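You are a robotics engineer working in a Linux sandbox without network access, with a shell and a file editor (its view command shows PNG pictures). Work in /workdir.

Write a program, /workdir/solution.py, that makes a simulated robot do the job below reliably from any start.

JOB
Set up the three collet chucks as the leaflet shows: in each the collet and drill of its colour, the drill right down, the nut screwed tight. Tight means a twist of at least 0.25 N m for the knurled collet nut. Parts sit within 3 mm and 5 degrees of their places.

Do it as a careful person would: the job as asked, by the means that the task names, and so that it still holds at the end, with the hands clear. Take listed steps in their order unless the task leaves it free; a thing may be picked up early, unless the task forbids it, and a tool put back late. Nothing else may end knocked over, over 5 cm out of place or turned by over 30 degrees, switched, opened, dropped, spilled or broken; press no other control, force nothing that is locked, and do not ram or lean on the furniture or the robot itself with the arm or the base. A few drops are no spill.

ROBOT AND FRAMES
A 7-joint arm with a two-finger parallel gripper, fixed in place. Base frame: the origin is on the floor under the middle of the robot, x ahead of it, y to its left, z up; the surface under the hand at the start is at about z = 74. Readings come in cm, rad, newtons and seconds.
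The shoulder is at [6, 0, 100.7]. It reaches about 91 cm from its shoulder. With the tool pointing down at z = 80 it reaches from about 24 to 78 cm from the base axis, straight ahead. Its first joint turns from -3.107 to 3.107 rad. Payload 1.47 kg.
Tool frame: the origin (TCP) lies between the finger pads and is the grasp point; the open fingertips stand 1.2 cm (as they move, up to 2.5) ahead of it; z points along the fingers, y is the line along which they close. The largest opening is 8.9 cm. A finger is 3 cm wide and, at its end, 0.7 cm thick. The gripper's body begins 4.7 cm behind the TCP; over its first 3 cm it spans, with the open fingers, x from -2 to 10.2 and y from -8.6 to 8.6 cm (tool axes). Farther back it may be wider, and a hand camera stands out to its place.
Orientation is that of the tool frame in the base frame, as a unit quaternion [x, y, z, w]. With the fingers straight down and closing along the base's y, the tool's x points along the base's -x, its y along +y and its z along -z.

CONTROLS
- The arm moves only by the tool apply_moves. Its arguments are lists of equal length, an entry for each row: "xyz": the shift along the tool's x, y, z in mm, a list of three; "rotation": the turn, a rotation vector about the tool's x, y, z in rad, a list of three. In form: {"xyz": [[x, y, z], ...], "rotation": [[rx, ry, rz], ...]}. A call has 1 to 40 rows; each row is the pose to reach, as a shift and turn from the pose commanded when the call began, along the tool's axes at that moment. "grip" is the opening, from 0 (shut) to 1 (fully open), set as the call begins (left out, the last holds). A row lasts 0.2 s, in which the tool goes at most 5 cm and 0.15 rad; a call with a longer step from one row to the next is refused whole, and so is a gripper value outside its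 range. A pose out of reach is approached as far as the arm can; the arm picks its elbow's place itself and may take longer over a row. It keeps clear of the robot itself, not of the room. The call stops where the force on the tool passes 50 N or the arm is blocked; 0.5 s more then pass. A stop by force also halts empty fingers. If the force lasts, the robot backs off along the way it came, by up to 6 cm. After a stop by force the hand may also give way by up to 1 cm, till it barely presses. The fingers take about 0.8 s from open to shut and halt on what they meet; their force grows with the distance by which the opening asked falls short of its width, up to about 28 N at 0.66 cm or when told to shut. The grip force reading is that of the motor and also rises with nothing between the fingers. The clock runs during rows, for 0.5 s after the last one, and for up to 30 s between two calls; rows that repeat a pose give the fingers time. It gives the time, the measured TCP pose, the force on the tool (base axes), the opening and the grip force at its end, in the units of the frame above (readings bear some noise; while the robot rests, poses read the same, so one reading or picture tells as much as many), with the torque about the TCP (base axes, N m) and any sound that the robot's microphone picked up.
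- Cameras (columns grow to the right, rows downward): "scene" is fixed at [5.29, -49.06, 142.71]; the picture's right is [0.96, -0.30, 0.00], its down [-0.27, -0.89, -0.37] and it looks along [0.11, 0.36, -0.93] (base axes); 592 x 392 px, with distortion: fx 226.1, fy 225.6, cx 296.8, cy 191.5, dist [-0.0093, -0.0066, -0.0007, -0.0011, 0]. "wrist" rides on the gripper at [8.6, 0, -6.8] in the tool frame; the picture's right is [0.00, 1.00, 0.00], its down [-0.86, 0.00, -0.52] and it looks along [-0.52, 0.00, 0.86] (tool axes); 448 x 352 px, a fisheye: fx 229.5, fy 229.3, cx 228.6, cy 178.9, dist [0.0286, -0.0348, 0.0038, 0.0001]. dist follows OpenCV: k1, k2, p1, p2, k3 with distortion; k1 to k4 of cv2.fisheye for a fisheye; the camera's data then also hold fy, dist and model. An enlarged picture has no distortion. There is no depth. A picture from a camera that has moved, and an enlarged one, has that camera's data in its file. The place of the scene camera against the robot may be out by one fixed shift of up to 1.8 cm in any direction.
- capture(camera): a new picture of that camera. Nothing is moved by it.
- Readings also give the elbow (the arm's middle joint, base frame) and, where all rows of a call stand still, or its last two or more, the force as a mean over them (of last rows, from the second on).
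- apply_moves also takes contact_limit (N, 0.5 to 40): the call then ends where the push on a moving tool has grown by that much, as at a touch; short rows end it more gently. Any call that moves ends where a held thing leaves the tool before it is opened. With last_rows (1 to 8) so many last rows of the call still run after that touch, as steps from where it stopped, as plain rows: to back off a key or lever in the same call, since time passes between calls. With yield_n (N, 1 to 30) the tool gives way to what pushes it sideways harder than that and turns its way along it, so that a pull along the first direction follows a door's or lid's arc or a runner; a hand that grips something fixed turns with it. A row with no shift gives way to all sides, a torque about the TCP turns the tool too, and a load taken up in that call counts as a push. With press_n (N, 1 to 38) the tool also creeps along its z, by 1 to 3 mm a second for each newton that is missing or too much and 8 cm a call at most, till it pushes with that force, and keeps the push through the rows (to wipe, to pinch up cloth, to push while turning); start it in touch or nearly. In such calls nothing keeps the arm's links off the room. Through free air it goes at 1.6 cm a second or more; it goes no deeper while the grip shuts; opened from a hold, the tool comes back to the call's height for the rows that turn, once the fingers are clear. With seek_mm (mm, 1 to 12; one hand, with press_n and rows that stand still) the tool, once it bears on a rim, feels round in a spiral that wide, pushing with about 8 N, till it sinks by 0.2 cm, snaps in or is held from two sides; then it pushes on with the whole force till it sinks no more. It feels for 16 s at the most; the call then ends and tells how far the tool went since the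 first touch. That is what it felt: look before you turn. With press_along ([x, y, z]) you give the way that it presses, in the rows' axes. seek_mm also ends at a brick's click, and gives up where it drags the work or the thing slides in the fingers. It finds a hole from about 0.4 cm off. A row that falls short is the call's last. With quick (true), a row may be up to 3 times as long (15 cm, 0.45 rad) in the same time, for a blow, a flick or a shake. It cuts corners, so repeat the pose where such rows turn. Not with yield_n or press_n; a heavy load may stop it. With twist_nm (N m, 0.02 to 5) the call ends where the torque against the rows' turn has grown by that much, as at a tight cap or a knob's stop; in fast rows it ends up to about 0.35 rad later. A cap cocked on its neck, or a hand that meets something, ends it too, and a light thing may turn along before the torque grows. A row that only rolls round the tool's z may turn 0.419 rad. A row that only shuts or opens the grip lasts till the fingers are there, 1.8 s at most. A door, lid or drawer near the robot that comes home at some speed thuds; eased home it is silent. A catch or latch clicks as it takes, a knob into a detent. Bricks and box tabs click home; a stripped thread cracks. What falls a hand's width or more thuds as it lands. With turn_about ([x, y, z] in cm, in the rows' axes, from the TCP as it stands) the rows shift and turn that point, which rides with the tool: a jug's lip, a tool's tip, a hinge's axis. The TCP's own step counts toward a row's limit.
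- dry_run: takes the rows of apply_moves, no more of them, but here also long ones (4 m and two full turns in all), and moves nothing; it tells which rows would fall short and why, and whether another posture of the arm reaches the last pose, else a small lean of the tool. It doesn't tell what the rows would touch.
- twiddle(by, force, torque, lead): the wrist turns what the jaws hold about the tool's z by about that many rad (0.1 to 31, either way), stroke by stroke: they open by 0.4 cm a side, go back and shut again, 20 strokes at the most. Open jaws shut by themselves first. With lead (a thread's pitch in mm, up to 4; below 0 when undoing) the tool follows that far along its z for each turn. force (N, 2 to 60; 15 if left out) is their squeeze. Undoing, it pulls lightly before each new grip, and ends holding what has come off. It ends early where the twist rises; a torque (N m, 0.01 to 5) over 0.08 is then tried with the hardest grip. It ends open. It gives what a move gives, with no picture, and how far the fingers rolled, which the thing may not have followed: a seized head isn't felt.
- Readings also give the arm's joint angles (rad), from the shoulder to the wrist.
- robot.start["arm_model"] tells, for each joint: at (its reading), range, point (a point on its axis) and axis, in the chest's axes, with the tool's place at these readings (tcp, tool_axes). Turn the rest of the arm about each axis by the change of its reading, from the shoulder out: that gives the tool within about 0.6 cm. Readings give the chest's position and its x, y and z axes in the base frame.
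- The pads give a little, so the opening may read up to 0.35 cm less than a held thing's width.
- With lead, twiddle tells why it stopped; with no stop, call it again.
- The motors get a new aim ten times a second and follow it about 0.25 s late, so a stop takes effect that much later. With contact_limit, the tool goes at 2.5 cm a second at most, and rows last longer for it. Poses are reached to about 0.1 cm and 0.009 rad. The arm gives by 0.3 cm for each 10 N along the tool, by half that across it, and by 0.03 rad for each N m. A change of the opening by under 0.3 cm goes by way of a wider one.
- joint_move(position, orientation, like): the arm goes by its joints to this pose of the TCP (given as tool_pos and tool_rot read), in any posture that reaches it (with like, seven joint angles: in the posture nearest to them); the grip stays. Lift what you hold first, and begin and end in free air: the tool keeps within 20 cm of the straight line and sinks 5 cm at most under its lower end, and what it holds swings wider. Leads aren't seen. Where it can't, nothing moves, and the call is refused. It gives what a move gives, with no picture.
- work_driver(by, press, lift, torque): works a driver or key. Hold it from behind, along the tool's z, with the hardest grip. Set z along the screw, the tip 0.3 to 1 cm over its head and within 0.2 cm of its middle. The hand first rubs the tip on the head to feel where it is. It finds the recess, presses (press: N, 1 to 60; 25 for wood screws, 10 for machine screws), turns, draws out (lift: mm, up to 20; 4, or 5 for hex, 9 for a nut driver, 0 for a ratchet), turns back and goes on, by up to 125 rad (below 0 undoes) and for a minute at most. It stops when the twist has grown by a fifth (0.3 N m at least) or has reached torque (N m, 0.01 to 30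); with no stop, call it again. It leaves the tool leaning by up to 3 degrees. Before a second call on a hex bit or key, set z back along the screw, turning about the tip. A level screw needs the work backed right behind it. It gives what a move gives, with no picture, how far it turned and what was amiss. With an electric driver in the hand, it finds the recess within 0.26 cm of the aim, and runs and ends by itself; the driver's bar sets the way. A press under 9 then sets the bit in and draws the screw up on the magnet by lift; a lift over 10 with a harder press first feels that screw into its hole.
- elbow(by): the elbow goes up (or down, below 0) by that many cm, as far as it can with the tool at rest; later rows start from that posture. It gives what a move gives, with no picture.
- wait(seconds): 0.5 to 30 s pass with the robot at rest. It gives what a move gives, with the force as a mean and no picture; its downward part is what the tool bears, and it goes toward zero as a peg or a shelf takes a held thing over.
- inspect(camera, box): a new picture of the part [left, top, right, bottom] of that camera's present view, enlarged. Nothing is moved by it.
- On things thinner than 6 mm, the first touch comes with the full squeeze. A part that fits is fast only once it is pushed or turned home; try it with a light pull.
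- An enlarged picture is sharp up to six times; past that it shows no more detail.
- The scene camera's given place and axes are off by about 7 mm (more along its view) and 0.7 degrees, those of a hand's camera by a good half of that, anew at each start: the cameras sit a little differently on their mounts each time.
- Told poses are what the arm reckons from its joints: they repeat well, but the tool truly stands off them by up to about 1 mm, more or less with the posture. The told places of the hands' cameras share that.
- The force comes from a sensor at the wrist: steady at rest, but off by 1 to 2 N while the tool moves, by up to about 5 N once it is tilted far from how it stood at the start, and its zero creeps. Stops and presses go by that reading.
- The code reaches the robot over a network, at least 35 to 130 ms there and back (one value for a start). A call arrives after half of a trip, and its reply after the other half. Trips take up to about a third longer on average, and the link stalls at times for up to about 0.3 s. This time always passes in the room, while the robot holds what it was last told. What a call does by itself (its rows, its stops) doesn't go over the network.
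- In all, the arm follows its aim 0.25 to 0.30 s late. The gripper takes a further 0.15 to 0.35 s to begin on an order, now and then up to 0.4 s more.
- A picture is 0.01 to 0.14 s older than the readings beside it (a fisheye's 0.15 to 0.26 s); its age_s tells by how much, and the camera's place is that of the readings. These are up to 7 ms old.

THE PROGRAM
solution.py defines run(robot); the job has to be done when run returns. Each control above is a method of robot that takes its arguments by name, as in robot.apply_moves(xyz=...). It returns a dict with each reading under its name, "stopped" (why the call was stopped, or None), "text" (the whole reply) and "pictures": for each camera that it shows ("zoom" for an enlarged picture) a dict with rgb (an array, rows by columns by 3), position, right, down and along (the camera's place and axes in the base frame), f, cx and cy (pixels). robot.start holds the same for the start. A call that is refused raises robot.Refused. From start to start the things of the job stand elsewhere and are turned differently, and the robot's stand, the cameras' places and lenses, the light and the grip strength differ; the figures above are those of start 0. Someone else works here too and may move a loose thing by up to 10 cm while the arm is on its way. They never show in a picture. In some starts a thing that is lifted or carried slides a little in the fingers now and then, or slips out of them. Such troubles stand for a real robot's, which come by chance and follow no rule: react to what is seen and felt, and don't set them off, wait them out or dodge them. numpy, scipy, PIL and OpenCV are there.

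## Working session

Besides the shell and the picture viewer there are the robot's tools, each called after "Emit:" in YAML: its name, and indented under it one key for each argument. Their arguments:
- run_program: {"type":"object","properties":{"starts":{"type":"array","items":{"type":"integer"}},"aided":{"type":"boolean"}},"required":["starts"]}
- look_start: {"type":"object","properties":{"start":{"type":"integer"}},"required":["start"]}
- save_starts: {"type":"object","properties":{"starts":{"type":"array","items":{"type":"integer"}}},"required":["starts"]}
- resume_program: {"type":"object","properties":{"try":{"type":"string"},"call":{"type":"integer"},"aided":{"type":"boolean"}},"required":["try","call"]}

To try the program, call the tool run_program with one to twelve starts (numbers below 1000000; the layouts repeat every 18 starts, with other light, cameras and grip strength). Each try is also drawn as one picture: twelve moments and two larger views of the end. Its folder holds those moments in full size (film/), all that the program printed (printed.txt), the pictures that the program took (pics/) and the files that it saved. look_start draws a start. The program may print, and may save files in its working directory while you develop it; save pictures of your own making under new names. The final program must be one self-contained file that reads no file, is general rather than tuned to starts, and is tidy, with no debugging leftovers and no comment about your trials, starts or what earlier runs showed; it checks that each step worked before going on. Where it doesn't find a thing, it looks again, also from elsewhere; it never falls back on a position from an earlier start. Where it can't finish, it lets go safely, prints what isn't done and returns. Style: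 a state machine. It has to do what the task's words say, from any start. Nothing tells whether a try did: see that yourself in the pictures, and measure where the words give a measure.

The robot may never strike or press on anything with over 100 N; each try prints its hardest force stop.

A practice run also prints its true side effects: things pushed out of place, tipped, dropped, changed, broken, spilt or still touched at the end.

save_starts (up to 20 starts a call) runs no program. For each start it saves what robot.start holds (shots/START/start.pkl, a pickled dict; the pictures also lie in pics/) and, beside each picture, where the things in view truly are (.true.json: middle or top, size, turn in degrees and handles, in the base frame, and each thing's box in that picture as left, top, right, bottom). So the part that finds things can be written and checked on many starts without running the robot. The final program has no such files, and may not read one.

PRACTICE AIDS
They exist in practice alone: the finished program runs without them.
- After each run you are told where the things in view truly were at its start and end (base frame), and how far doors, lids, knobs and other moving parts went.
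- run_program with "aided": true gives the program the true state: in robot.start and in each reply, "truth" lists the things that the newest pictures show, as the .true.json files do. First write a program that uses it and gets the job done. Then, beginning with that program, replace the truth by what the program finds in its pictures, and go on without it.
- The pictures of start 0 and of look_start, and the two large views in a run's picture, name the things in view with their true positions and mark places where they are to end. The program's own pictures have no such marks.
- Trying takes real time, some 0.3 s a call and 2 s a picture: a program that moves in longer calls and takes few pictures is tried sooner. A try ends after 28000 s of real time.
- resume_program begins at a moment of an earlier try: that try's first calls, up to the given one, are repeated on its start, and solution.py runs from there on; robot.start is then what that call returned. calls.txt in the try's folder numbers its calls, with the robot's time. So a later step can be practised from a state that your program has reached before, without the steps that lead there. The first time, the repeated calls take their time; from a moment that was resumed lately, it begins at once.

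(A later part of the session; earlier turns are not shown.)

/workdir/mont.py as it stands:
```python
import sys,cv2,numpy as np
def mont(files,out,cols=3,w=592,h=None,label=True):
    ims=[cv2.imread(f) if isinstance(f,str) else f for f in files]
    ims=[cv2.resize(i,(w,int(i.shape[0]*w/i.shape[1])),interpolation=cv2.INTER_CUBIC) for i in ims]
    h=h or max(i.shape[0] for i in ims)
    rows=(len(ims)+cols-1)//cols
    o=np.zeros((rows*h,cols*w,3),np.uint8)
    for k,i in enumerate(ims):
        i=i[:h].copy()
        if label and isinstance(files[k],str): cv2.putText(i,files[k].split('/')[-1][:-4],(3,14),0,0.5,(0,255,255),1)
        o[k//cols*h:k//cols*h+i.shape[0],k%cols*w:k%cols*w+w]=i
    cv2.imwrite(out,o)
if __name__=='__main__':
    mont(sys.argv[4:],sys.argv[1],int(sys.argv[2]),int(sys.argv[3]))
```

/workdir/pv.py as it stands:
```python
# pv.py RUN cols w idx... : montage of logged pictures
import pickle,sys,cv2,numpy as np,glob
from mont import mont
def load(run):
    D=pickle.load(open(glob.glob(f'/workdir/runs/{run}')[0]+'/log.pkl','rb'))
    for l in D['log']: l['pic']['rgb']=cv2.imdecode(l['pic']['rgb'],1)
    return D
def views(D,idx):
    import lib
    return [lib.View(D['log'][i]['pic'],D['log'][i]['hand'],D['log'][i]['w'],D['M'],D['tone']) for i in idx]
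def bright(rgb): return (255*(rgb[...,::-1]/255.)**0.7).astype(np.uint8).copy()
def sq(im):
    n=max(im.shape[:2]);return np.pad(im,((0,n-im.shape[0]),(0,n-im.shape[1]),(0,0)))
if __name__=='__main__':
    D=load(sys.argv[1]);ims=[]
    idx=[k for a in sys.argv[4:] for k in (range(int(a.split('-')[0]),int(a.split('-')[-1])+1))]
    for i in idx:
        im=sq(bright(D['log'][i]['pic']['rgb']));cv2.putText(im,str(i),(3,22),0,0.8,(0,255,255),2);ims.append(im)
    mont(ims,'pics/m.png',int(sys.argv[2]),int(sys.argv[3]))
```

```bash
cd /workdir && cat src/45_find.py; cat dev.py drop.py sh.sh build.py res.py
```

```text
def rims_of(plate):
    return carry(plate, sheet([-CHUCK_PITCH, 0, CHUCK_PITCH], [0], [RIM_HEIGHT]))


def upright(points):
    return np.concatenate([points, np.broadcast_to(Z, points.shape)], -1)


def sight_rims(view, plate, reach):
    """The chucks whose rims the view shows plainly, as pairs of the chuck's number and the rim's place."""
    def rims(shifts):
        return rims_of(shifted(swung(plate, shifts[..., 3], origin(plate)), shifts[..., :3]))

    def score(shifts, progress):
        found = CHUCK.score([view], upright(rims(shifts)).reshape(-1, 6), 2.0 * 0.25 ** progress)
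        return found.reshape(shifts.shape[:-1] + (3,)).sum(-1)

    steps = np.arange(-reach, reach + 1, 3)
    shifts = np.stack(grid(steps, steps, [0], np.linspace(-1, 1, 5) * reach / 250), 1)
    best, scores = climb(score, shifts[np.argsort(-score(shifts, 0))[:4]], [2, 2, 4, 0.02], 11)
    sights = []
    for number, rim in enumerate(rims(best[scores.argmax()])):
        frame = CHUCK.fit([view], upright(rim), [0.5, 0.5, 0.5, 0, 0, 0], pull=0.5, rounds=6)[0][0]
        if view.shows(rim) and CHUCK.quality([view], frame) > 0.45:
            sights.append((number, origin(frame)))
    return sights


def calibrate(sightings, plate):
    """The hand camera's mount and the plate's frame that best explain (view, chuck's number, place) sightings.

    Also gives the typical miss in mm."""
    told = np.array([view.told for view, _, _ in sightings])
    seen = np.array([local(view.pose, place) for view, _, place in sightings])
    numbers = [number for _, number, _ in sightings]

    def unpack(x):
        return pose(turn(x[3:6] / 500), x[:3]), shifted(swung(plate, x[9] / 100, origin(plate)), x[6:9])

    def misses(x):
        mount, frame = unpack(x)
        cameras = told @ mount
        expected = np.einsum("nij,ni->nj", cameras[:, :3, :3], rims_of(frame)[numbers] - origin(cameras))
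        return times(norm(seen), unit(expected) - unit(seen))

    fit = least_squares(lambda x: np.r_[misses(x).ravel(), x[:6] / 15, x[6:] / 100], np.zeros(10),
                        loss="soft_l1", f_scale=0.5)
    return *unpack(fit.x), np.median(norm(misses(fit.x)))


def right_way_round(shape, views, frame):
    """The drill's frame with the tip upward if it stands, else on the rougher, fluted side of its band."""
    flipped = shape.frame(shape.placing(frame) * END_FOR_END)
    if abs(frame[2, 2]) > 0.8:
        return frame if frame[2, 2] > 0 else flipped
    roughness = np.zeros(2)
    for view in views:
        across = unit(np.cross(axis(frame), origin(frame) - origin(view.pose))) * shape.radius
        spots = (origin(frame) + times(shape.anchor + np.outer([-1, 1], np.arange(9, 38, 1.5)), axis(frame))[:, None]
                 + times([[-0.6], [-0.3], [0], [0.3], [0.6]], across))
        if view.shows(spots).all():
            levels = sample(blur(np.log(view.rgb.mean(2) + 15), 0.8), view.project(spots))
            roughness += np.abs(np.diff(levels)).mean((1, 2))
    return flipped if roughness[0] > 1.25 * roughness[1] else frame


def sight_in_hand(shape, view, expected):
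    """The pose of a gripped part in the tool's frame; it may have slid or swivelled between the pads."""
    spreads = np.outer([1, 4], [1, 0, 1, 0.015, 0, 0.015]) + [0, 0.3, 0, 0, 0.003, 0]
    frames, scores = shape.fit([view], np.tile(shape.placing(expected), (2, 1)), spreads, pull=1.0)
    return frames[int(scores[1] > scores[0] + 0.1 * abs(scores[0]))]


class Part:
    def __init__(self, kind, colour, shape):
        self.kind, self.colour, self.shape = kind, colour, shape
        self.frame = None       # None while its place is unknown
        self.chuck = None       # the chuck in which it sits
        self.vouched = False    # seen in its place just after a look that didn't show it well

    def __str__(self):
        return f"{self.colour} {self.kind}" if self.colour else self.kind

    def solid(self):
        """A drill in a chuck is known so well that the hand's links may pass it more closely."""
        room = -2.5 if self.chuck and self.kind == "drill" else 0.0
        return drum(self.frame, self.shape.radius, 0, self.shape.height, room)

    def middle(self):
        return origin(self.frame) + axis(self.frame) * self.shape.height / 2


class Chuck:
    def __init__(self, colour, rim):
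        self.colour, self.rim = colour, rim
        self.parts = {}
        self.turned, self.tight = 0.0, False
        self.attempts = Counter()
        self.fault = None       # why it is left unfinished

    def seat(self, kind):
        """Where the foot of such a part comes to rest."""
        return self.rim - Z * (NUT_START if kind == "nut" else SEAT_DEPTH)

    def mouth(self):
        """The highest point of the chuck and of what is in it."""
        return self.rim + Z * max([0] + [part.shape.height - SEAT_DEPTH for part in self.parts.values()])

    def on_thread(self, stroke):
        """The poses of a stroke, raised so that they follow the nut on down its thread."""
        left = NUT_TRAVEL - self.turned - STROKE_STEP * np.arange(len(stroke))
        return shifted(stroke, times(np.clip(left, 0, NUT_TRAVEL) * THREAD_LEAD, Z))

    def wants(self, part):
        return self.to_do()[:1] == [part.kind] and part.colour in (None, self.colour)

    def run_down(self):
        return self.turned > 0.8 * NUT_TRAVEL

    def to_do(self):
        return [kind for kind in KINDS if kind not in self.parts] + ([] if self.tight else ["tightening"])


class Cell:
    """What is known of the bench and the things on it."""

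    GOOD_FIT = 0.5
    SURE_FIT = {"collet": 0.7, "drill": 0.6, "nut": 0.75}

    def __init__(self, plate, shoulder):
        self.shoulder = shoulder
        self.set_plate(plate)
        self.bench = self.stand = self.leaflet = None
        self.chucks = []
        self.parts = [Part("collet", c, collet_shape(c, DRILL_SIZES[c][0])) for c in COLOURS]
        self.parts += [Part("drill", c, drill_shape(c, *DRILL_SIZES[c])) for c in COLOURS]
        self.parts += [Part("nut", None, NUT) for _ in COLOURS]

    def set_plate(self, plate):
        """The plate's y is made to point away from the robot."""
        self.plate = plate if axis(plate, 1) @ (origin(plate) - self.shoulder) > 0 else swung(plate, np.pi, origin(plate))

    @property
    def level(self):
        return self.plate[2, 3]

    def spot(self, along, back, height):
        return carry(self.plate, np.array([[along, back, height]]))[0]

    def loose(self):
        return [part for part in self.parts if part.chuck is None]

    def missing(self):
        return [part for part in self.parts if part.frame is None]

    def take_stock(self):
        """Books each part that sits right down in a chuck that wants it; that far down, it can't be off centre."""
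        for part in self.loose():
            for chuck in self.chucks:
                if (part.frame is not None and chuck.wants(part) and part.frame[2, 2] > 0.998
                        and norm((origin(part.frame) - chuck.seat(part.kind)) * [0.4, 0.4, 1]) < 2.8):
                    chuck.parts[part.kind], part.chuck, part.frame = part, chuck, standing(chuck.seat(part.kind))

    def plate_solids(self):
        solids = [block(self.plate, 146, 46, 0, 9), block(self.plate, 140, 36, 9, 14), block(self.plate, 118, 41, 0, 46)]
        for rim in rims_of(self.plate):
            solids += [drum(standing(rim), 31.5, -52, -33), drum(standing(rim), 17.8, -34, 0)]
        return solids

    def stand_solids(self):
        return [] if self.stand is None else [block(self.stand, 90, 32, 0, STAND_HEIGHT + 1, room=1)]

    def leaflet_solids(self):
        if self.leaflet is None:
            return []
        face = self.leaflet @ pose(LEAFLET_SLOPE, LEAFLET_SLOPE @ Y * LEAFLET_LENGTH / 2)
        return [block(face, LEAFLET_HALF_WIDTH, LEAFLET_LENGTH / 2, -8, 0, room=7),
                block(self.leaflet @ standing([0, LEAFLET_FOOT / 2, 0]), LEAFLET_HALF_WIDTH + 4, LEAFLET_FOOT / 2, 0, 4)]

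    def walls(self):
        """A wall is taken to stand behind the bench and at each of its ends."""
        frame, (length, width, _) = self.bench.frame, self.bench.half
        sides = (axis(frame, 0), length), (-axis(frame, 0), length), (axis(frame, 1), width)
        return [block(pose(turn(bearing(outward) * Z), origin(frame) + outward * (half + 200)), 200, 1500, 0, 1500,
                      room=5) for outward, half in sides]

    def part_solids(self, without=None):
        return [part.solid() for part in self.parts if part.frame is not None and part is not without]

    def things(self, without=None):
        return self.plate_solids() + self.stand_solids() + self.leaflet_solids() + self.part_solids(without)

    def solids(self, without=None):
        return [self.bench, *self.walls(), *self.things(without)]

    def map_furniture(self, views):
        """Finds the bench's edges, the leaflet and the drill stand. True if all are known."""
        if self.bench is None:
            self.bench = find_bench(views, self.plate)
        leaflet, fit = find_fixture(LEAFLET_MARKS, views, origin(self.plate), 550, self.plate_solids())
        self.leaflet = leaflet if fit > 0.6 else self.leaflet
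        dbg("leaflet", origin(leaflet).round(), round(bearing(axis(leaflet, 0)), 2), "%.2f" % fit)  #D
        self.find_stand(views, origin(self.plate), 600)
        return all(thing is not None for thing in (self.bench, self.leaflet, self.stand))

    def find_stand(self, views, centre, reach):
        stand, fit = find_fixture(STAND_MARKS, views, centre, reach, self.plate_solids())
        self.stand = stand if fit > 0.5 else self.stand
        dbg("stand", origin(stand).round(), round(bearing(axis(stand, 0)), 2), "%.2f" % fit)  #D

    def read_labels(self, views):
        """Gives each chuck the colour of the label below it. True if there is one of each."""
        labels = carry(self.plate, sheet(np.arange(-26, 27, 4), [-40], [17, 24, 31])) + (
            rims_of(self.plate) - rims_of(self.plate)[1])[:, None]
        shares = [sum(sample(view.paint(colour), view.project(labels))[..., 0].mean(1) for view in views)
                  for colour in COLOURS]
        self.chucks = [Chuck(COLOURS[i], rim) for i, rim in zip(np.argmax(shares, 0), rims_of(self.plate))]
        return len({chuck.colour for chuck in self.chucks}) == len(COLOURS)

    def in_sight(self, eyes, target, without=None):
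        """Whether nothing known, other than what is right at the target, stands between each of the eyes and it."""
        return ~np.any([solid.meets(target, unit(eyes - target)) for solid in self.things(without)
                        if solid.distance(target) > 1], 0)

    def chuck_at(self, point):
        return next((chuck for chuck in self.chucks if norm((chuck.rim - point)[:2]) < 12), None)

    def floor(self, part, point):
        """The height at which the part's foot would rest if it stood upright at the point."""
        if self.chuck_at(point):
            return self.chuck_at(point).seat(part.kind)[2]
        if any(stand.distance(point * [1, 1, 0] + (self.level + 10) * Z) < 0 for stand in self.stand_solids()):
            return self.level + (STAND_FLOOR if part.kind == "drill" else STAND_HEIGHT)
        return self.level

    def fit_part(self, part, views, point):
        """The pose of the part that suits the views best with its anchor near the point, and its quality.

        Poses in which it stands or lies flat are preferred to ones in which it leans on something."""
        shape, floor = part.shape, self.floor(part, point)
        level = heading(np.linspace(0, 2 * np.pi, 36, endpoint=False))
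        sway = 0.02 if part.kind == "drill" else 0
        families = [([Z], [floor + shape.anchor], [2, 2, 0, sway, sway, 0]),
                    (level, [self.level + shape.radius], [2, 2, 0, 0.08, 0.08, 0]),
                    (unit(np.vstack([level[::2] + rise * Z for rise in (-3, -1, -0.35, 0, 0.35, 1, 3)])),
                     point[2] + np.array([-4, 4]), [3, 3, 3, 0.13, 0.13, 0.13])]
        if part.kind != "drill":
            families.append(([-Z], [floor + shape.height - shape.anchor], [2, 2, 0, 0, 0, 0]))
        starts, spreads = [], []
        for axes, heights, spread in families:
            steps = np.linspace(-1, 1, 5 if len(axes) == 1 else 2) * (1 + shape.radius / (3 if len(axes) == 1 else 8))
            places = sheet(point[0] + steps, point[1] + steps, heights)
            placings = np.hstack([np.repeat(places, len(axes), 0), np.tile(axes, (len(places), 1))])
            if abs(heights[0] - point[2]) < 30:
                best = placings[np.argsort(-shape.score(views, placings, 2.5))[:1 if len(axes) == 1 else 2]]
                if len(axes) > 1:
                    best = np.vstack([best, best[:1] * END_FOR_END])
                starts += list(best)
                spreads += [spread] * len(best)
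        frames, scores = shape.fit(views, np.array(starts), np.array(spreads, float), rounds=11)
        leaning = np.array(spreads)[:, 2] > 0
        best = (scores - 0.12 * np.abs(scores) * leaning).argmax()
        frame = right_way_round(shape, views, frames[best]) if part.kind == "drill" else frames[best]
        return frame, self.quality(part, views, frame)

    def quality(self, part, views, frame):
        """How well the views show the part at that pose. A nut on a chuck also shows by hiding the collet's band."""
        quality, chuck = part.shape.quality(views, frame, self.hidden_height(part, frame)), self.chuck_at(origin(frame))
        if part.kind == "nut" and chuck and "collet" in chuck.parts and frame[2, 3] < chuck.rim[2] + 4:
            collet = chuck.parts["collet"]
            quality += 0.2 - 0.5 * ramp(collet.shape.shares(views, collet.frame)[1], 0.1, 0.4)
        return quality

    def possible(self, part, frame):
        """Whether the part can be there without lying deep inside something."""
        spheres = part.shape.spheres()
        solids = [self.bench, *self.leaflet_solids(), *self.plate_solids()[:3]]
        solids += [other.solid() for other in self.parts if other.frame is not None and other.kind == part.kind]
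        return clearance(solids, carry(frame, spheres[:, :3]), spheres[:, 3]) > -9

    def hidden_height(self, part, frame):
        """Up to which of its own heights the part is inside the stand or a chuck."""
        foot, chuck = origin(frame), self.chuck_at(origin(frame))
        if frame[2, 2] > 0.95 and part.kind != "nut":
            if chuck:
                return chuck.rim[2] - foot[2] + (COLLET_HEIGHT - SEAT_DEPTH) * (part.kind == "drill")
            if any(stand.distance(foot) < 0 for stand in self.stand_solids()):
                return self.level + STAND_HEIGHT - foot[2]
        return -np.inf

    def showing(self, part):
        """Points along the stretch of the part that is in the open."""
        low = max(self.hidden_height(part, part.frame), 0)
        return carry(part.frame, times(np.linspace(low + 4, part.shape.height, 3), Z))

    def follow_part(self, part, views, spread=(1.5, 1.5, 0.3)):
        """Refines the pose of a part that is expected where it was. Gives the pose and its quality."""
        sway = 0.015 if part.kind == "drill" or abs(part.frame[2, 2]) < 0.999 else 0
        above = self.hidden_height(part, part.frame)
        frames, _ = part.shape.fit(views, part.shape.placing(part.frame), [*spread, sway, sway, sway / 4], above, 1.0)
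        return frames[0], self.quality(part, views, frames[0])

    def blobs(self, views, paint, radius, known, count, highest):
        """Places, likeliest first, at which the views agree on paint that the known solids don't explain."""
        heights = self.level + np.arange(3, highest, 3.0)
        length, width, depth = self.bench.half
        top = block(self.bench.frame @ standing([0, -18, depth]), length - 8, width - 26, -1, 0)
        images, points = [], []
        for view in views:
            size = radius * view.scale(view.on_level(view.size / 2, self.level))
            bare = ndimage.minimum_filter((view.cover([top]) > 0.9) & (view.cover(known, 2.0) < 0.2), 7)
            images.append(blur(view.paint(paint) * bare[..., None], 0.4 * size + 0.5))
            amount = images[-1][..., 0]
            peaks = np.argwhere((amount == ndimage.maximum_filter(amount, int(2 * size + 3))) & (amount > 0.05))
            peaks = peaks[np.unique(peaks // int(2 * size + 3), axis=0, return_index=True)[1]]
            points.append(view.on_level(peaks[:, None, ::-1], heights).reshape(-1, 3))
        points = np.vstack(points)
        votes = sum(np.sqrt(np.abs(sample(image, view.project(points)))) for view, image in zip(views, images))
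        scores = votes[:, 0] / (votes[:, 1] + 1) * (1 - (points[:, 2] - self.level) / 600)
        places = []
        while len(places) < count and scores.max(initial=0) > 0.15:
            places.append(points[scores.argmax()])
            scores[norm((points - places[-1]) * [1, 1, 0.3]) < 20 + radius] = 0
        return places

    def unexplained(self, views):
        """Places on the bench, within reach, at which there is something that isn't known."""
        spots = self.blobs(views, "clutter", 12.0, self.things(), 20, 35)
        return [spot for spot in spots if norm(spot - self.shoulder) < 950]

    def identify(self, views, spot):
        """Gives a pose to each missing part that all the views show near the spot. Returns the doubtful ones."""
        doubtful = []
        labels = block(shifted(self.plate, -40 * axis(self.plate, 1)), 112, 2, 11, 38)
        threads = [drum(standing(chuck.rim), 17, -13, -2) for chuck in self.chucks]
        eyes = np.array([origin(view.pose) for view in views])
        at_stand = norm(spot - origin(self.stand)) < 90
        for part in sorted(self.missing(), key=lambda part: (part.kind == "drill") != at_stand):
            known = [labels, *threads, *self.leaflet_solids(), *self.part_solids()] if part.colour else self.things()
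            seats = [chuck.seat(part.kind) + part.shape.anchor * Z for chuck in self.chucks
                     if chuck.wants(part) and chuck is self.chuck_at(spot)]
            for point in seats + self.blobs(views, part.colour or "dark", part.shape.radius, known, 3, 200):
                if (norm((point - spot)[:2]) < 85 and all(view.shows(point) for view in views)
                        and self.in_sight(eyes, point + part.shape.radius * Z).any()):
                    frame, quality = self.fit_part(part, views, point)
                    dbg("  fit", str(part), origin(frame).round(1), axis(frame).round(2), "q %.2f" % quality, self.possible(part, frame))  #D
                    if quality > self.GOOD_FIT and self.possible(part, frame):
                        part.frame = frame
                        if quality < self.SURE_FIT[part.kind]:
                            doubtful.append(part)
                        break
        return doubtful
import pickle,time,traceback
def run(robot):
    np.set_printoptions(suppress=True,precision=3,linewidth=200)
    log=[];f=open('dbg.txt','w');truth={};t0=time.time();J=[]
    def out(*a):
        t=DBG[1].get('t',0) if len(DBG)>1 else 0
        print('%6.1f p%d'%(t,len(log)-1),*a,file=f,flush=True)
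        if a[0] in State.__members__ and J and J[0].cell:
            j=J[0];c=j.cell
            states.append(dict(state=a[0],npic=len(log),t=t,aim=j.arm.aim,joints=j.arm.joints,plate=c.plate,stand=c.stand,leaflet=c.leaflet,bench=c.bench and (c.bench.frame,c.bench.half),parts=[(p.frame,p.chuck and c.chucks.index(p.chuck)) for p in c.parts],plan=j.plan and dict(part=c.parts.index(j.plan.part),grip=j.plan.grip,pick=j.plan.pick,place=j.plan.place,opening=j.plan.opening)))
    states=[];DBG[0]=out
    orig=View.__init__
    def init(self,picture,hand,opening,mount=np.eye(4),tone=None):
        orig(self,picture,hand,opening,mount,tone);log.append(dict(pic=picture,hand=hand,w=opening))
    View.__init__=init
    try:
        J.append(Job(robot));J[0].run()
    except Exception as e:
        out(traceback.format_exc());print('EXC',repr(e)[:200])
    out('real %.0f cpu %.0f'%(time.time()-t0,time.process_time()))
    for l in log: l['pic']=dict(l['pic'],rgb=cv2.imencode('.png',l['pic']['rgb'])[1])
    pickle.dump(dict(log=log,states=states,M=J[0].eyes.mount,tone=J[0].eyes.tone,start={k:v for k,v in robot.start.items() if k!='pictures'}),open('log.pkl','wb'))
# practice-only: lets parts go on purpose, to exercise the recovery
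_carry=Job.carry;_seen={};_rng=[None]
def _tight(self):
    self.chuck.tight=True;return State.CHOOSE
def _c(self):
    arm,plan,c=self.arm,self.plan,self.cell
    if _rng[0] is None: _rng[0]=np.random.default_rng(int(abs(origin(self.eyes.mount)).sum()*1e4))
    rng=_rng[0];key=(plan.part.kind,plan.chuck and plan.chuck.colour)
    if key in _seen or not plan.chuck or len(plan.route)<3: return _carry(self)
    _seen[key]=1;R=plan.route
    d=rng.uniform(30,85);start=shifted(R[-1],unit(origin(R[-2]-R[-1]))*d)
    if not arm.move(*R[:-2],shifted(R[-2],0*Z),start,pace=32) or not self.holding(plan.part): return self.lost()
    arm.move(R[-1],pace=32,opening=arm.opening+4.5)
    self.robot.wait(seconds=4)
    T=self.robot.capture(camera='scene')['truth']
    name={'collet':'%s-banded collet','drill':'%s-banded drill','nut':'knurled collet nut%.0s'}[plan.part.kind]%plan.part.colour
    known=[p.middle() for p in c.parts if p.frame is not None]
    dbg('  DROP',str(plan.part),key[1],round(d),[(local(c.plate,np.array(t['centre'])*10).round().tolist(),t.get('tilt')) for t in T if t['name']==name and all(norm(np.array(t['centre'])*10-k)>6 for k in known)])
    return self.lost()
Job.carry=_c;Job.tighten=_tight;Job.ATTEMPTS['search']=0;Job.ATTEMPTS['planning']=1
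#!/bin/bash
# sh.sh RUN from to : compact debug
sed -e 's/stopped in row [0-9]*: the force on the tool changed.*/touch/' -e 's/; the commanded pose.*//' -e 's/  */ /g' -e 's/\[ /[/g' runs/$1/dbg.txt | grep -v -E '! touch|CARRY|PLACE|CHECK|CHOOSE' | awk -v a=$2 -v b=$3 '$1>=a && $1<=b' | cut -c1-${4:-150}
import glob,sys,re
def build(final=False,extra=None,out='solution.py'):
    t=''.join(open(f).read() for f in sorted(glob.glob('/workdir/src/*.py')))
    if final: t=''.join(l for l in t.splitlines(True) if not l.rstrip().endswith('#D'))
    for e in extra or []: t+='\n\n'+open(e).read()
    open('/workdir/'+out,'w').write(t)
if __name__=='__main__':
    if sys.argv[1]=='final': build(True)
    elif sys.argv[1]=='lib': build(False,None,'lib.py')
    else: build(False,sys.argv[1:]); build(False,None,'lib.py')
# res.py RUN TIME STATE [hook.py] : builds a solution.py that resumes the logged job at that state; prints the call number
import sys,pickle,base64,build
run,t,name=sys.argv[1],float(sys.argv[2]),sys.argv[3]
D=pickle.load(open(f'runs/{run}/log.pkl','rb'))
s=min((s for s in D['states'] if s['state']==name),key=lambda s:abs(s['t']-t))
blob=base64.b64encode(pickle.dumps(dict(s=s,M=D['M'],tone=D['tone'],start={k:D['start'][k] for k in('arm_model','chest axes','chest position')})))
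src=open('dev.py').read().replace('J.append(Job(robot));J[0].run()','''import base64
        R=pickle.loads(base64.b64decode(%r));s=R['s'];robot.start.update(R['start'])
        j=Job(robot);J.append(j);j.eyes.mount=R['M'];j.eyes.tone=R['tone']
        c=j.cell=Cell(s['plate'],j.arm.chain.shoulder);c.stand=s['stand'];c.leaflet=s['leaflet'];c.bench=Solid(*s['bench'],room=-1.2)
        c.chucks=[Chuck(n,r) for n,r in zip(COLOURS,rims_of(c.plate))]
        for p,(fr,i) in zip(c.parts,s['parts']):
            p.frame=fr
            if i is not None: p.chuck=c.chucks[i];p.chuck.parts[p.kind]=p
        on=[k for k in c.chucks if 'nut' in k.parts]
        for k in on[:-1] if s['state']=='TIGHTEN' else on: k.tight=True
        j.planner=Planner(j.arm,j.eyes,c)
        if s['plan']: q=s['plan'];j.plan=Transfer(c.parts[q['part']],None,None,q['grip'],q['pick'],q['place'],q['opening'])
        hook(j,robot)
        j.run(State[s['state']])'''%blob)
src+='\n'+(open(sys.argv[4]).read() if len(sys.argv)>4 else 'def hook(j,robot): pass\n')
open('/tmp/res_dev.py','w').write(src);build.build(False,['/tmp/res_dev.py']);build.build(False,None,'lib.py')
print(s['t'],[l.strip() for l in open(f'runs/{run}/calls.txt') if l[0].isdigit() and -0.06<float(l.split()[1])-s['t']<0.7])
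```

```bash
cd /workdir && ./sh.sh 026_start6 0 2000 170 | head -120
```

```text
 1.1 p0 FIND_PLATE 
 4.6 p2 MAP 
 13.7 p5 leaflet [574. -633. 740.] -2.36 0.91
 13.7 p5 stand [141. -666. 740.] -2.1 0.67
 13.7 p5 CALIBRATE 
 42.3 p12 cal 21 0.15 [367.7 -565.5 740.1] [-1.7 -0.8 3.1]
 42.3 p12 leaflet [572. -632. 740.] -2.35 0.93
 42.3 p12 stand [143. -668. 740.] -2.11 0.67
 42.3 p12 SURVEY 
 42.3 p12 examine [143. -668. 805.]
 49.9 p14 fit red drill [111. -714.2 744.5] [0. -0. 1.] q 0.73 True
 49.9 p14 fit yellow drill [168.4 -619.5 746.1] [-0. -0.01 1. ] q 0.69 True
 49.9 p14 fit blue drill [140.2 -666.8 744.8] [-0.01 -0.01 1. ] q 0.76 True
 70.2 p18 examine [505. -438. 743.]
 77.6 p20 fit nut [504. -437.1 740.1] [0. -0. 1.] q 0.90 True
 77.6 p20 examine [611. -390. 743.]
 84.8 p22 fit nut [611.1 -394. 740.1] [-0. 0. 1.] q 0.88 True
 84.8 p22 examine [722. -366. 743.]
 95.7 p24 fit nut [722.2 -368. 740.9] [-0.01 0.01 1. ] q 0.88 True
 95.7 p24 examine [526. -282. 761.]
 99.6 p26 fit red collet [527.3 -281. 740.1] [-0. 0. 1.] q 0.88 True
 99.6 p26 fit yellow collet [498. -237.2 740.1] [-0. 0. 1.] q 0.81 True
 99.6 p26 examine [545. -359. 773.]
 104.8 p28 fit blue collet [545.7 -357.2 740.1] [-0. 0. 1.] q 0.79 True
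 104.8 p28 plan False 14 0 4.4 grip [0. 0. 52.] pick [-0. -0. -0.29] place [0. 0. -0.17] 4
 104.8 p28 GRASP red collet
 109.7 p29 pregrasp [-0.5 0.3 0.1] q 0.91
 114.6 p29 gripped 0.0 [0.1 -0.1 0.1] [0.3 0.5 -0.1]
 114.6 p29 LOST 0.0 [-315. -89. 52.]
 117.5 p29 SURVEY 
 120.3 p30 confirm yellow collet [-0.6 0.6 0.1] q 0.89
 123.6 p31 confirm blue collet [-0.7 0.2 0.2] q 0.88
 127.3 p32 confirm red drill [-0.7 0.5 -0. ] q 0.79
 130.5 p33 confirm yellow drill [0.5 0.5 -0. ] q 0.79
 133.0 p34 confirm blue drill [-0.4 0.3 -0.1] q 0.80
 137.0 p35 confirm nut [-0.1 -0.1 -0.1] q 0.90
 140.4 p36 confirm nut [-0.3 -0.2 -0.1] q 0.90
 144.0 p37 confirm nut [-0. -0.6 -0.2] q 0.89
 161.1 p41 examine [461. -264. 764.]
 167.7 p43 fit red collet [462. -266.3 740.1] [0. -0. 1.] q 0.85 True
 167.7 p43 plan False 14 0 4.5 grip [0. 0. 52.] pick [0. 0. 1.06] place [0. 0. 1.14] 4
 167.7 p43 GRASP red collet
 172.6 p44 pregrasp [-0.1 0. 0.1] q 0.93
 177.4 p44 gripped 26.0 [0.2 -0.4 0.2] [-0.2 -0.4 -0.1]
 182.8 p44 DROP red collet red 63 [([-344.0, -652.0, -727.0], 90)]
 182.8 p44 LOST 30.4 [-77. 0. 161.]
 188.7 p44 SURVEY 
 192.1 p45 confirm yellow collet [-0.2 -0.5 0.1] q 0.88
 195.2 p46 confirm blue collet [0.2 0.2 0.1] q 0.90
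 200.8 p47 confirm red drill [-0.2 0.1 -0.1] q 0.78
 204.8 p48 confirm yellow drill [-0.1 0.1 -0.1] q 0.79
 207.6 p49 confirm blue drill [0.2 0.1 -0.1] q 0.80
 211.4 p50 confirm nut [-0.2 -0. 0. ] q 0.90
 214.9 p51 confirm nut [-0. 0.1 0.1] q 0.92
 217.7 p52 confirm nut [-0. 0. -0.2] q 0.89
 234.7 p56 examine [422. -511. 846.]
 241.0 p58 fit red collet [408.4 -524.2 812.1] [0.47 0.46 0.75] q 0.00 True
 241.0 p58 examine [368. -565. 846.]
 247.6 p60 examine [313. -620. 846.]
 276.4 p67 stand [127. -586. 740.] 2.47 0.47
 276.4 p67 examine [143. -668. 805.]
 282.9 p69 examine [417. -438. 755.]
 289.4 p71 examine [495. -516. 755.]
 295.9 p73 examine [329. -527. 755.]
 300.4 p75 examine [407. -604. 755.]
 309.0 p77 examine [240. -615. 755.]
 317.0 p79 examine [318. -693. 755.]
 327.5 p81 plan False 14 0 4.4 grip [0. 0. 52.] pick [-0. -0. 1.07] place [0. 0. 0.99] 4
 327.5 p81 GRASP yellow collet
 332.6 p82 pregrasp [0.3 0.3 0. ] q 0.94
 337.3 p82 gripped 25.5 [0.6 -0.5 0.8] [-0.1 0.5 0.4]
 343.8 p82 DROP yellow collet yellow 56 [([-20.0, -162.0, 20.0], 180)]
 343.8 p82 LOST 29.9 [-0. -1. 161.]
 349.6 p82 SURVEY 
 353.4 p83 confirm blue collet [-0.3 -0.4 0.2] q 0.89
 356.9 p84 confirm red drill [0.3 0.3 -0.1] q 0.79
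 360.1 p85 confirm yellow drill [0.6 0.1 -0. ] q 0.78
 362.9 p86 confirm blue drill [-0.3 0. 0. ] q 0.80
 367.5 p87 confirm nut [0.3 0.1 -0. ] q 0.90
 370.3 p88 confirm nut [-0.1 -0. 0. ] q 0.90
 373.3 p89 confirm nut [-0.2 -0.1 -0.2] q 0.88
 390.0 p93 examine [261. -438. 773.]
 396.5 p95 fit yellow collet [266.8 -436.5 781.1] [0. 0. -1.] q 0.82 True
 396.5 p95 examine [368. -565. 846.]
 404.4 p97 examine [422. -511. 846.]
 409.9 p99 fit red collet [412.6 -529.2 811.4] [0.31 0.59 0.74] q 0.00 True
 409.9 p99 examine [313. -620. 846.]
 436.7 p106 examine [827. -483. 767.]
 448.6 p108 stand [127. -586. 740.] 2.52 0.53
 448.6 p108 examine [127. -586. 805.]
 456.1 p110 examine [417. -438. 755.]
 462.1 p112 examine [495. -516. 755.]
 469.4 p114 examine [329. -527. 755.]
 474.1 p116 examine [407. -604. 755.]
 482.7 p118 examine [240. -615. 755.]
 489.7 p120 examine [318. -693. 755.]
 501.0 p122 plan True 14 0 6.2 grip [23. 0. 9.] pick [-0.32 -1. 0.74] place [0.58 -0.06 -0.03] 2
 501.0 p122 GRASP yellow collet
 515.6 p123 pregrasp [0.9 -0.9 -0. ] q 0.57
 520.7 p123 gripped 25.2 [0.2 -0.5 1.5] [-0.1 0.2 0.4]
 526.0 p124 inhand [-1. 0.3 -0.6] [0.008 -0. 0.014] q 0.43
 528.4 p124 down [0.2 -0.5 0.4] [1. -0.8 1.2] 25.2
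 533.9 p125 confirm yellow collet [-2.4 -0.7 -0.2] q 0.83
 533.9 p125 plan True 14 0 1.5 grip [22. 0. 13.] pick [-0. -0. -0.1] place [0. 0. -0.11] 2
 533.9 p125 GRASP yellow collet
 554.1 p126 pregrasp [-0.3 0.6 -0. ] q 0.86
 559.0 p126 gripped 25.2 [0.4 0.2 1. ] [0.3 -0.2 -0.2]
 561.9 p127 inhand [-0. 0.1 -0.1] [0. -0.001 0.011] q 0.85
 564.1 p127 down [0.2 -0.7 -0.2] [0.4 0.6 1.4] 25.2
 569.6 p128 confirm yellow collet [0.6 -0.8 -0.2] q 0.84
 569.6 p128 plan True 14 0 1.5 grip [22. 0. 13.] pick [-0. -0. -0.1] place [0. 0. -0.11] 2
 569.6 p128 GRASP yellow collet
 589.4 p129 pregrasp [-0.4 0.3 -0.1] q 0.86
 594.2 p129 gripped 25.2 [0.4 -0.1 1. ] [-0.3 0.4 -0.4]
 597.2 p130 inhand [-0.3 0.1 0.7] [0. -0.001 0.014] q 0.86
 599.1 p130 down [0.2 -0.4 -1.5] [0.1 -0.9 2.6] 25.2
 604.5 p131 confirm yellow collet [0.9 -1.8 -0.1] q 0.83
 604.5 p131 plan True 14 0 1.5 grip [22. 0. 13.] pick [-0. -0. -0.11] place [0. 0. -0.11] 2
 604.5 p131 GRASP yellow collet
 624.6 p132 pregrasp [-0.2 0.5 -0.2] q 0.85
```

```bash
cd /workdir && cat off.py; cat src/20_view.py; grep -h DROP runs/02[56]*/dbg.txt | sed -e 's/  */ /g' | cut -c1-140
```

```text
# offline rebuild of a Job at a logged state
from lib import *
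import lib,time
from pv import load,views,bright,sq
from mont import mont
np.set_printoptions(suppress=True,precision=2,linewidth=200)
def job_at(D,k):
    s=D['states'][k]
    class R:
        start=D['start']
        def wait(self,**k): return D['start']
        def capture(self,camera): return dict(pictures={'wrist':D['log'][0]['pic']})
    j=Job(R());j.eyes.mount=D['M'];j.eyes.tone=D['tone'];j.arm.aim=j.arm.hand=s['aim'];j.arm.joints=s['joints']
    c=j.cell=Cell(s['plate'],j.arm.chain.shoulder);c.stand=s['stand'];c.leaflet=s['leaflet'];c.bench=Solid(*s['bench'],room=-1.2)
    c.chucks=[Chuck(n,r) for n,r in zip(COLOURS,rims_of(c.plate))]
    for p,(f,i) in zip(c.parts,s['parts']):
        p.frame=f
        if i is not None: p.chuck=c.chucks[i];p.chuck.parts[p.kind]=p
    j.planner=Planner(j.arm,j.eyes,c)
    return j
def first(D,name,n=0): return [k for k,s in enumerate(D['states']) if s['state']==name][n]
def draw(im,view,shape,frame,col=(0,255,0)):
    a=np.linspace(0,2*np.pi,60)
    for r,h in shape.rings[:,:2]:
        p=view.project(carry(frame,r*heading(a)+h*Z))
        cv2.polylines(im,[np.round(p*16).astype(np.int32)],False,col,1,cv2.LINE_AA,4)
    return im
# ---------------------------------------------------------------- pictures

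EDGE_DIRECTIONS = 12

PAINTS = {
    "red": lambda light, green, warm: ramp(warm, 0.35, 0.65) * ramp(green, -0.19, -0.32),
    "yellow": lambda light, green, warm: ramp(warm, 0.6, 1.0) * ramp(green, 0.06, 0.18),
    "blue": lambda light, green, warm: ramp(warm, -0.2, -0.35) * ramp(warm + 1.5 * green, -0.68, -0.9),
    "wood": lambda light, green, warm: ramp(warm, 0.4, 0.6) * ramp(abs(green + 0.08), 0.25, 0.15),
    "bench": lambda light, green, warm: (ramp(abs(green), 0.1, 0.05) * ramp(abs(warm), 0.33, 0.2)
                                         * ramp(light, -1.2, -0.9)),
    "clutter": lambda *tones: 1 - PAINTS["bench"](*tones),
    "paper": lambda light, green, warm: ramp(green, -0.06, -0.1) * ramp(light, -0.2, 0.05) * ramp(warm, 0.45, 0.3),
    "plate": lambda light, green, warm: ramp(green, -0.06, -0.12) * ramp(light, 0.1, -0.15) * ramp(warm, 0.05, -0.1),
    "dark": lambda light, green, warm: (np.maximum(ramp(green, -0.06, -0.12), ramp(light, -0.9, -1.2))
                                        * ramp(light, 0.1, -0.2) * ramp(abs(warm), 0.65, 0.45)),
    "black": lambda light, green, warm: ramp(light, -1.35, -1.7),
}


def ramp(value, zero, one):
    return np.clip((value - zero) / (one - zero), 0, 1)


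def blur(image, sigma):
    return cv2.GaussianBlur(image, (0, 0), sigma)


def sample(image, pixels):
    """The image's values at any array of pixels; zero outside it."""
    flat = pixels.reshape(-1, 2).astype(np.float32)
    block = np.pad(flat, ((0, 256 - len(flat) % 256), (0, 0))).reshape(-1, 256, 2)
    values = cv2.remap(image, block, None, cv2.INTER_LINEAR).reshape((-1,) + image.shape[2:])
    return values[:len(flat)].reshape(pixels.shape[:-1] + image.shape[2:])


class View:
    """A picture with its camera. mount is the camera's true pose in its told one."""

    def __init__(self, picture, hand, opening, mount=np.eye(4), tone=None):
        self.rgb = picture["rgb"].astype(np.float32)
        self.size = np.array(self.rgb.shape[1::-1])
        self.focal = np.array([picture["f"], picture.get("fy", picture["f"])])
        self.centre = np.array([picture["cx"], picture["cy"]])
        self.dist = picture.get("dist")
        self.fisheye = picture.get("model") == "fisheye"
        axes = np.array([picture["right"], picture["down"], picture["along"]]).T
        self.told = pose(axes, np.array(picture["position"]) * 10)
        self.pose = self.told @ mount
        self.hand, self.opening = hand, opening
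        self.cache = {}
        self.tone = self.bench_tone() if tone is None else tone

    def remount(self, mount):
        self.pose, self.cache = self.told @ mount, {}

    def ride(self):
        """Makes this a view in the tool's frame."""
        self.pose, self.hand, self.cache = np.linalg.inv(self.hand) @ self.pose, np.eye(4), {}

    def lens(self, points):
        """Pixels of points given in the camera's axes."""
        if self.fisheye:
            reach = np.maximum(norm(points[..., :2]), 1e-9)
            angle = np.minimum(np.arctan2(reach, points[..., 2]), 1.6)
            flat = times(angle * np.polyval([*self.dist[::-1], 1], angle ** 2) / reach, points[..., :2])
        else:
            flat = points[..., :2] / np.maximum(points[..., 2:], 1e-3)
            if self.dist is not None:
                square = np.minimum(norm(flat) ** 2, 3)
                flat = times(1 + square * (self.dist[0] + square * self.dist[1]), flat)
        return flat * self.focal.astype(flat.dtype) + self.centre.astype(flat.dtype)

    def project(self, points):
        return self.lens(local(self.pose, points))

    def rays(self, pixels):
        flat = (pixels - self.centre) / self.focal
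        angles = np.linspace(0, 1.5, 400)
        reach = (self.lens(times(np.sin(angles), X) + times(np.cos(angles), Z))[:, 0] - self.centre[0]) / self.focal[0]
        angle = np.interp(norm(flat), reach, angles)
        return np.concatenate([times(np.sin(angle), unit(flat)), np.cos(angle)[..., None]], -1) @ self.pose[:3, :3].T

    def on_level(self, pixels, height):
        rays, eye = self.rays(pixels), origin(self.pose)
        return eye + times((height - eye[2]) / np.minimum(rays[..., 2], -1e-3), rays)

    def scale(self, point):
        """Pixels per mm at the point."""
        across = turn(lean(unit(point - origin(self.pose))))[:, :2].T
        return np.sqrt(abs(np.linalg.det(self.project(point + across) - self.project(point)))) + 1e-6

    def ray_grid(self):
        """The rays of every fourth pixel."""
        if "rays" not in self.cache:
            self.cache["rays"] = self.rays(np.dstack(np.meshgrid(*[np.arange(1.5, n, 4) for n in self.size])))
        return self.cache["rays"]

    def full_size(self, coarse):
        return cv2.resize(coarse.astype(np.float32), tuple(self.size))

    def open_pixels(self):
        """1 where the picture shows the room, 0 where it shows the hand or the rim of the lens."""
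        if "open" not in self.cache:
            clear = self.ray_grid() @ axis(self.pose) > np.cos(1.02)
            spheres = hand_spheres(self.opening)
            toward = carry(self.hand, spheres[:, :3]) - origin(self.pose)
            apart = norm(toward) > spheres[:, 3] + 35
            edge = norm(toward) ** 2 - (spheres[:, 3] + 0.02 * norm(toward)) ** 2
            clear &= (self.ray_grid() @ toward[apart].T < np.sqrt(edge[apart])).all(-1)
            self.cache["open"] = self.full_size(clear)
        return self.cache["open"]

    def shows(self, points):
        return sample(self.open_pixels(), self.project(points)) > 0.9

    def cover(self, solids, grow=0.0):
        """The share of each pixel that the solids take up."""
        keys = [(solid.corners.tobytes(), grow) for solid in solids]
        for key, solid in zip(keys, solids):
            if key not in self.cache:
                self.cache[key] = solid.meets(origin(self.pose), self.ray_grid(), grow)
        return self.full_size(np.any([self.cache[key] for key in keys], 0))

    def edge_distances(self):
        """Pixels to the nearest edge, one map for each direction of edge, stacked from top to bottom."""
        if "edges" not in self.cache:
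            level = blur(np.sqrt(self.rgb + 10), 0.9)
            gx, gy = cv2.Sobel(level, -1, 1, 0), cv2.Sobel(level, -1, 0, 1)
            xx, yy, xy = (gx * gx).sum(2), (gy * gy).sum(2), (gx * gy).sum(2)
            strength, normal = np.sqrt(xx + yy), 0.5 * np.arctan2(blur(2 * xy, 1.0), blur(xx - yy, 1.0))
            pixels = np.dstack(np.meshgrid(*[np.arange(n) for n in self.size]))
            step = heading(normal)[..., :2]
            crest = (strength >= sample(strength, pixels + step)) & (strength >= sample(strength, pixels - step))
            crest &= strength > max(3.0 * np.percentile(strength, 35), 1.0)
            maps = []
            for k in range(EDGE_DIRECTIONS):
                along = np.abs(np.cos(normal - k * np.pi / EDGE_DIRECTIONS)) < 0.3
                maps.append(cv2.distanceTransform((~(crest & along)).astype(np.uint8), cv2.DIST_L2, 5))
            nearest = np.minimum(np.vstack(maps), 100)
            self.cache["edges"] = np.dstack([nearest, np.tile(self.open_pixels(), (EDGE_DIRECTIONS, 1))])
        return self.cache["edges"]

    def edge_match(self, pixels, tangents, slack):
        """How well an edge runs along each tangent (0 to 1), and whether the picture shows that pixel."""
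        layer = np.round(bearing(tangents) * (EDGE_DIRECTIONS / np.pi)) % EDGE_DIRECTIONS
        inside = (pixels[..., 1] > 0) & (pixels[..., 1] < self.size[1] - 1)
        stacked = np.stack([pixels[..., 0], pixels[..., 1] + layer * int(self.size[1])], -1)
        found = sample(self.edge_distances(), stacked)
        return 1 / (1 + (found[..., 0] / slack) ** 2), found[..., 1] * inside

    def tones(self):
        """Brightness, greenness and warmth of every pixel, on a log scale."""
        r, g, b = np.moveaxis(np.log(blur(self.rgb, 0.8) + 8), 2, 0)
        return np.dstack([(r + g + b) / 3, g - (r + b) / 2, r - b])

    def bench_tone(self):
        """The tones of the green bench top, against which all of this camera's colours are judged."""
        tones = blur(self.tones(), 2.0)[self.open_pixels() > 0.9]
        greenest = np.percentile(tones[:, 1], 94)
        return np.median(tones[np.abs(tones[:, 1] - greenest) < 0.04], 0)

    def paint(self, name, hidden=()):
        """How much each pixel looks like the named surface (0 to 1), beside whether it shows what is sought.

        Pixels that show the hand or one of the hidden solids don't."""
        if name not in self.cache:
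            share = PAINTS[name](*np.moveaxis(self.tones() - self.tone, 2, 0))
            self.cache[name] = np.dstack([share * self.open_pixels(), self.open_pixels()]).astype(np.float32)
        return self.cache[name] * (self.cover(hidden, 2.0) < 0.2)[..., None] if hidden else self.cache[name]
 142.5 p32 DROP red collet red 32 [([-79.0, 6.0, 107.0], 77)]
 320.1 p68 DROP blue collet blue 34 [([55.0, -219.0, 13.0], 90)]
 550.5 p107 DROP yellow drill yellow 72 [([10.0, -114.0, 5.0], 90)]
 708.7 p137 DROP blue drill blue 46 [([89.0, -122.0, 6.0], 90)]
 803.7 p153 DROP nut red 67 [([-207.0, 353.0, 14.0], 180)]
1141.3 p206 DROP nut yellow 76 [([12.0, -328.0, 14.0], 180)]
 111.5 p29 DROP red collet red 58 [([-69.0, -85.0, 12.0], 90)]
 562.2 p78 DROP yellow collet yellow 46 [([10.0, -122.0, 12.0], 90)]
 677.1 p97 DROP blue collet blue 34 [([95.0, -120.0, 12.0], 90)]
1105.5 p144 DROP yellow drill yellow 43 [([-0.0, -27.0, 114.0], 0)]
1216.4 p166 DROP nut yellow 68 [([-15.0, -193.0, 13.0], 0)]
 134.3 p33 DROP red collet red 37 [([-15.0, -519.0, -682.0], 90)]
 330.0 p78 DROP yellow collet yellow 42 [([50.0, -262.0, 12.0], 90)]
 552.4 p125 DROP blue collet blue 61 [([100.0, -137.0, 19.0], 180)]
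1467.8 p299 DROP yellow drill yellow 72 [([-112.0, -465.0, -644.0], 22)]
 125.1 p33 DROP red collet red 78 [([-119.0, -218.0, 19.0], 0)]
 296.9 p69 DROP yellow collet yellow 49 [([36.0, -64.0, 19.0], 180)]
 545.4 p118 DROP blue collet blue 53 [([9.0, -152.0, 12.0], 90)]
 715.2 p150 DROP red drill red 71 [([-47.0, -124.0, 3.0], 90)]
 863.4 p185 DROP yellow drill yellow 34 [([-114.0, -218.0, 4.0], 90)]
 968.9 p204 DROP blue drill blue 79 [([403.0, -381.0, -735.0], 90)]
1102.1 p239 DROP nut yellow 79 [([133.0, 69.0, 22.0], 90)]
 136.8 p32 DROP red collet red 31 [([-78.0, 6.0, 107.0], 75)]
 302.6 p71 DROP yellow collet yellow 57 [([1.0, 6.0, 107.0], 79)]
 423.8 p95 DROP blue collet blue 36 [([81.0, -109.0, 13.0], 90)]
 542.3 p115 DROP yellow drill yellow 76 [([105.0, -133.0, 5.0], 90)]
 657.8 p134 DROP blue drill blue 51 [([-282.0, -179.0, 6.0], 90)]
 182.8 p44 DROP red collet red 63 [([-344.0, -652.0, -727.0], 90)]
 343.8 p82 DROP yellow collet yellow 56 [([-20.0, -162.0, 20.0], 180)]
 879.0 p156 DROP blue collet blue 51 [([376.0, -595.0, -727.0], 90)]
```

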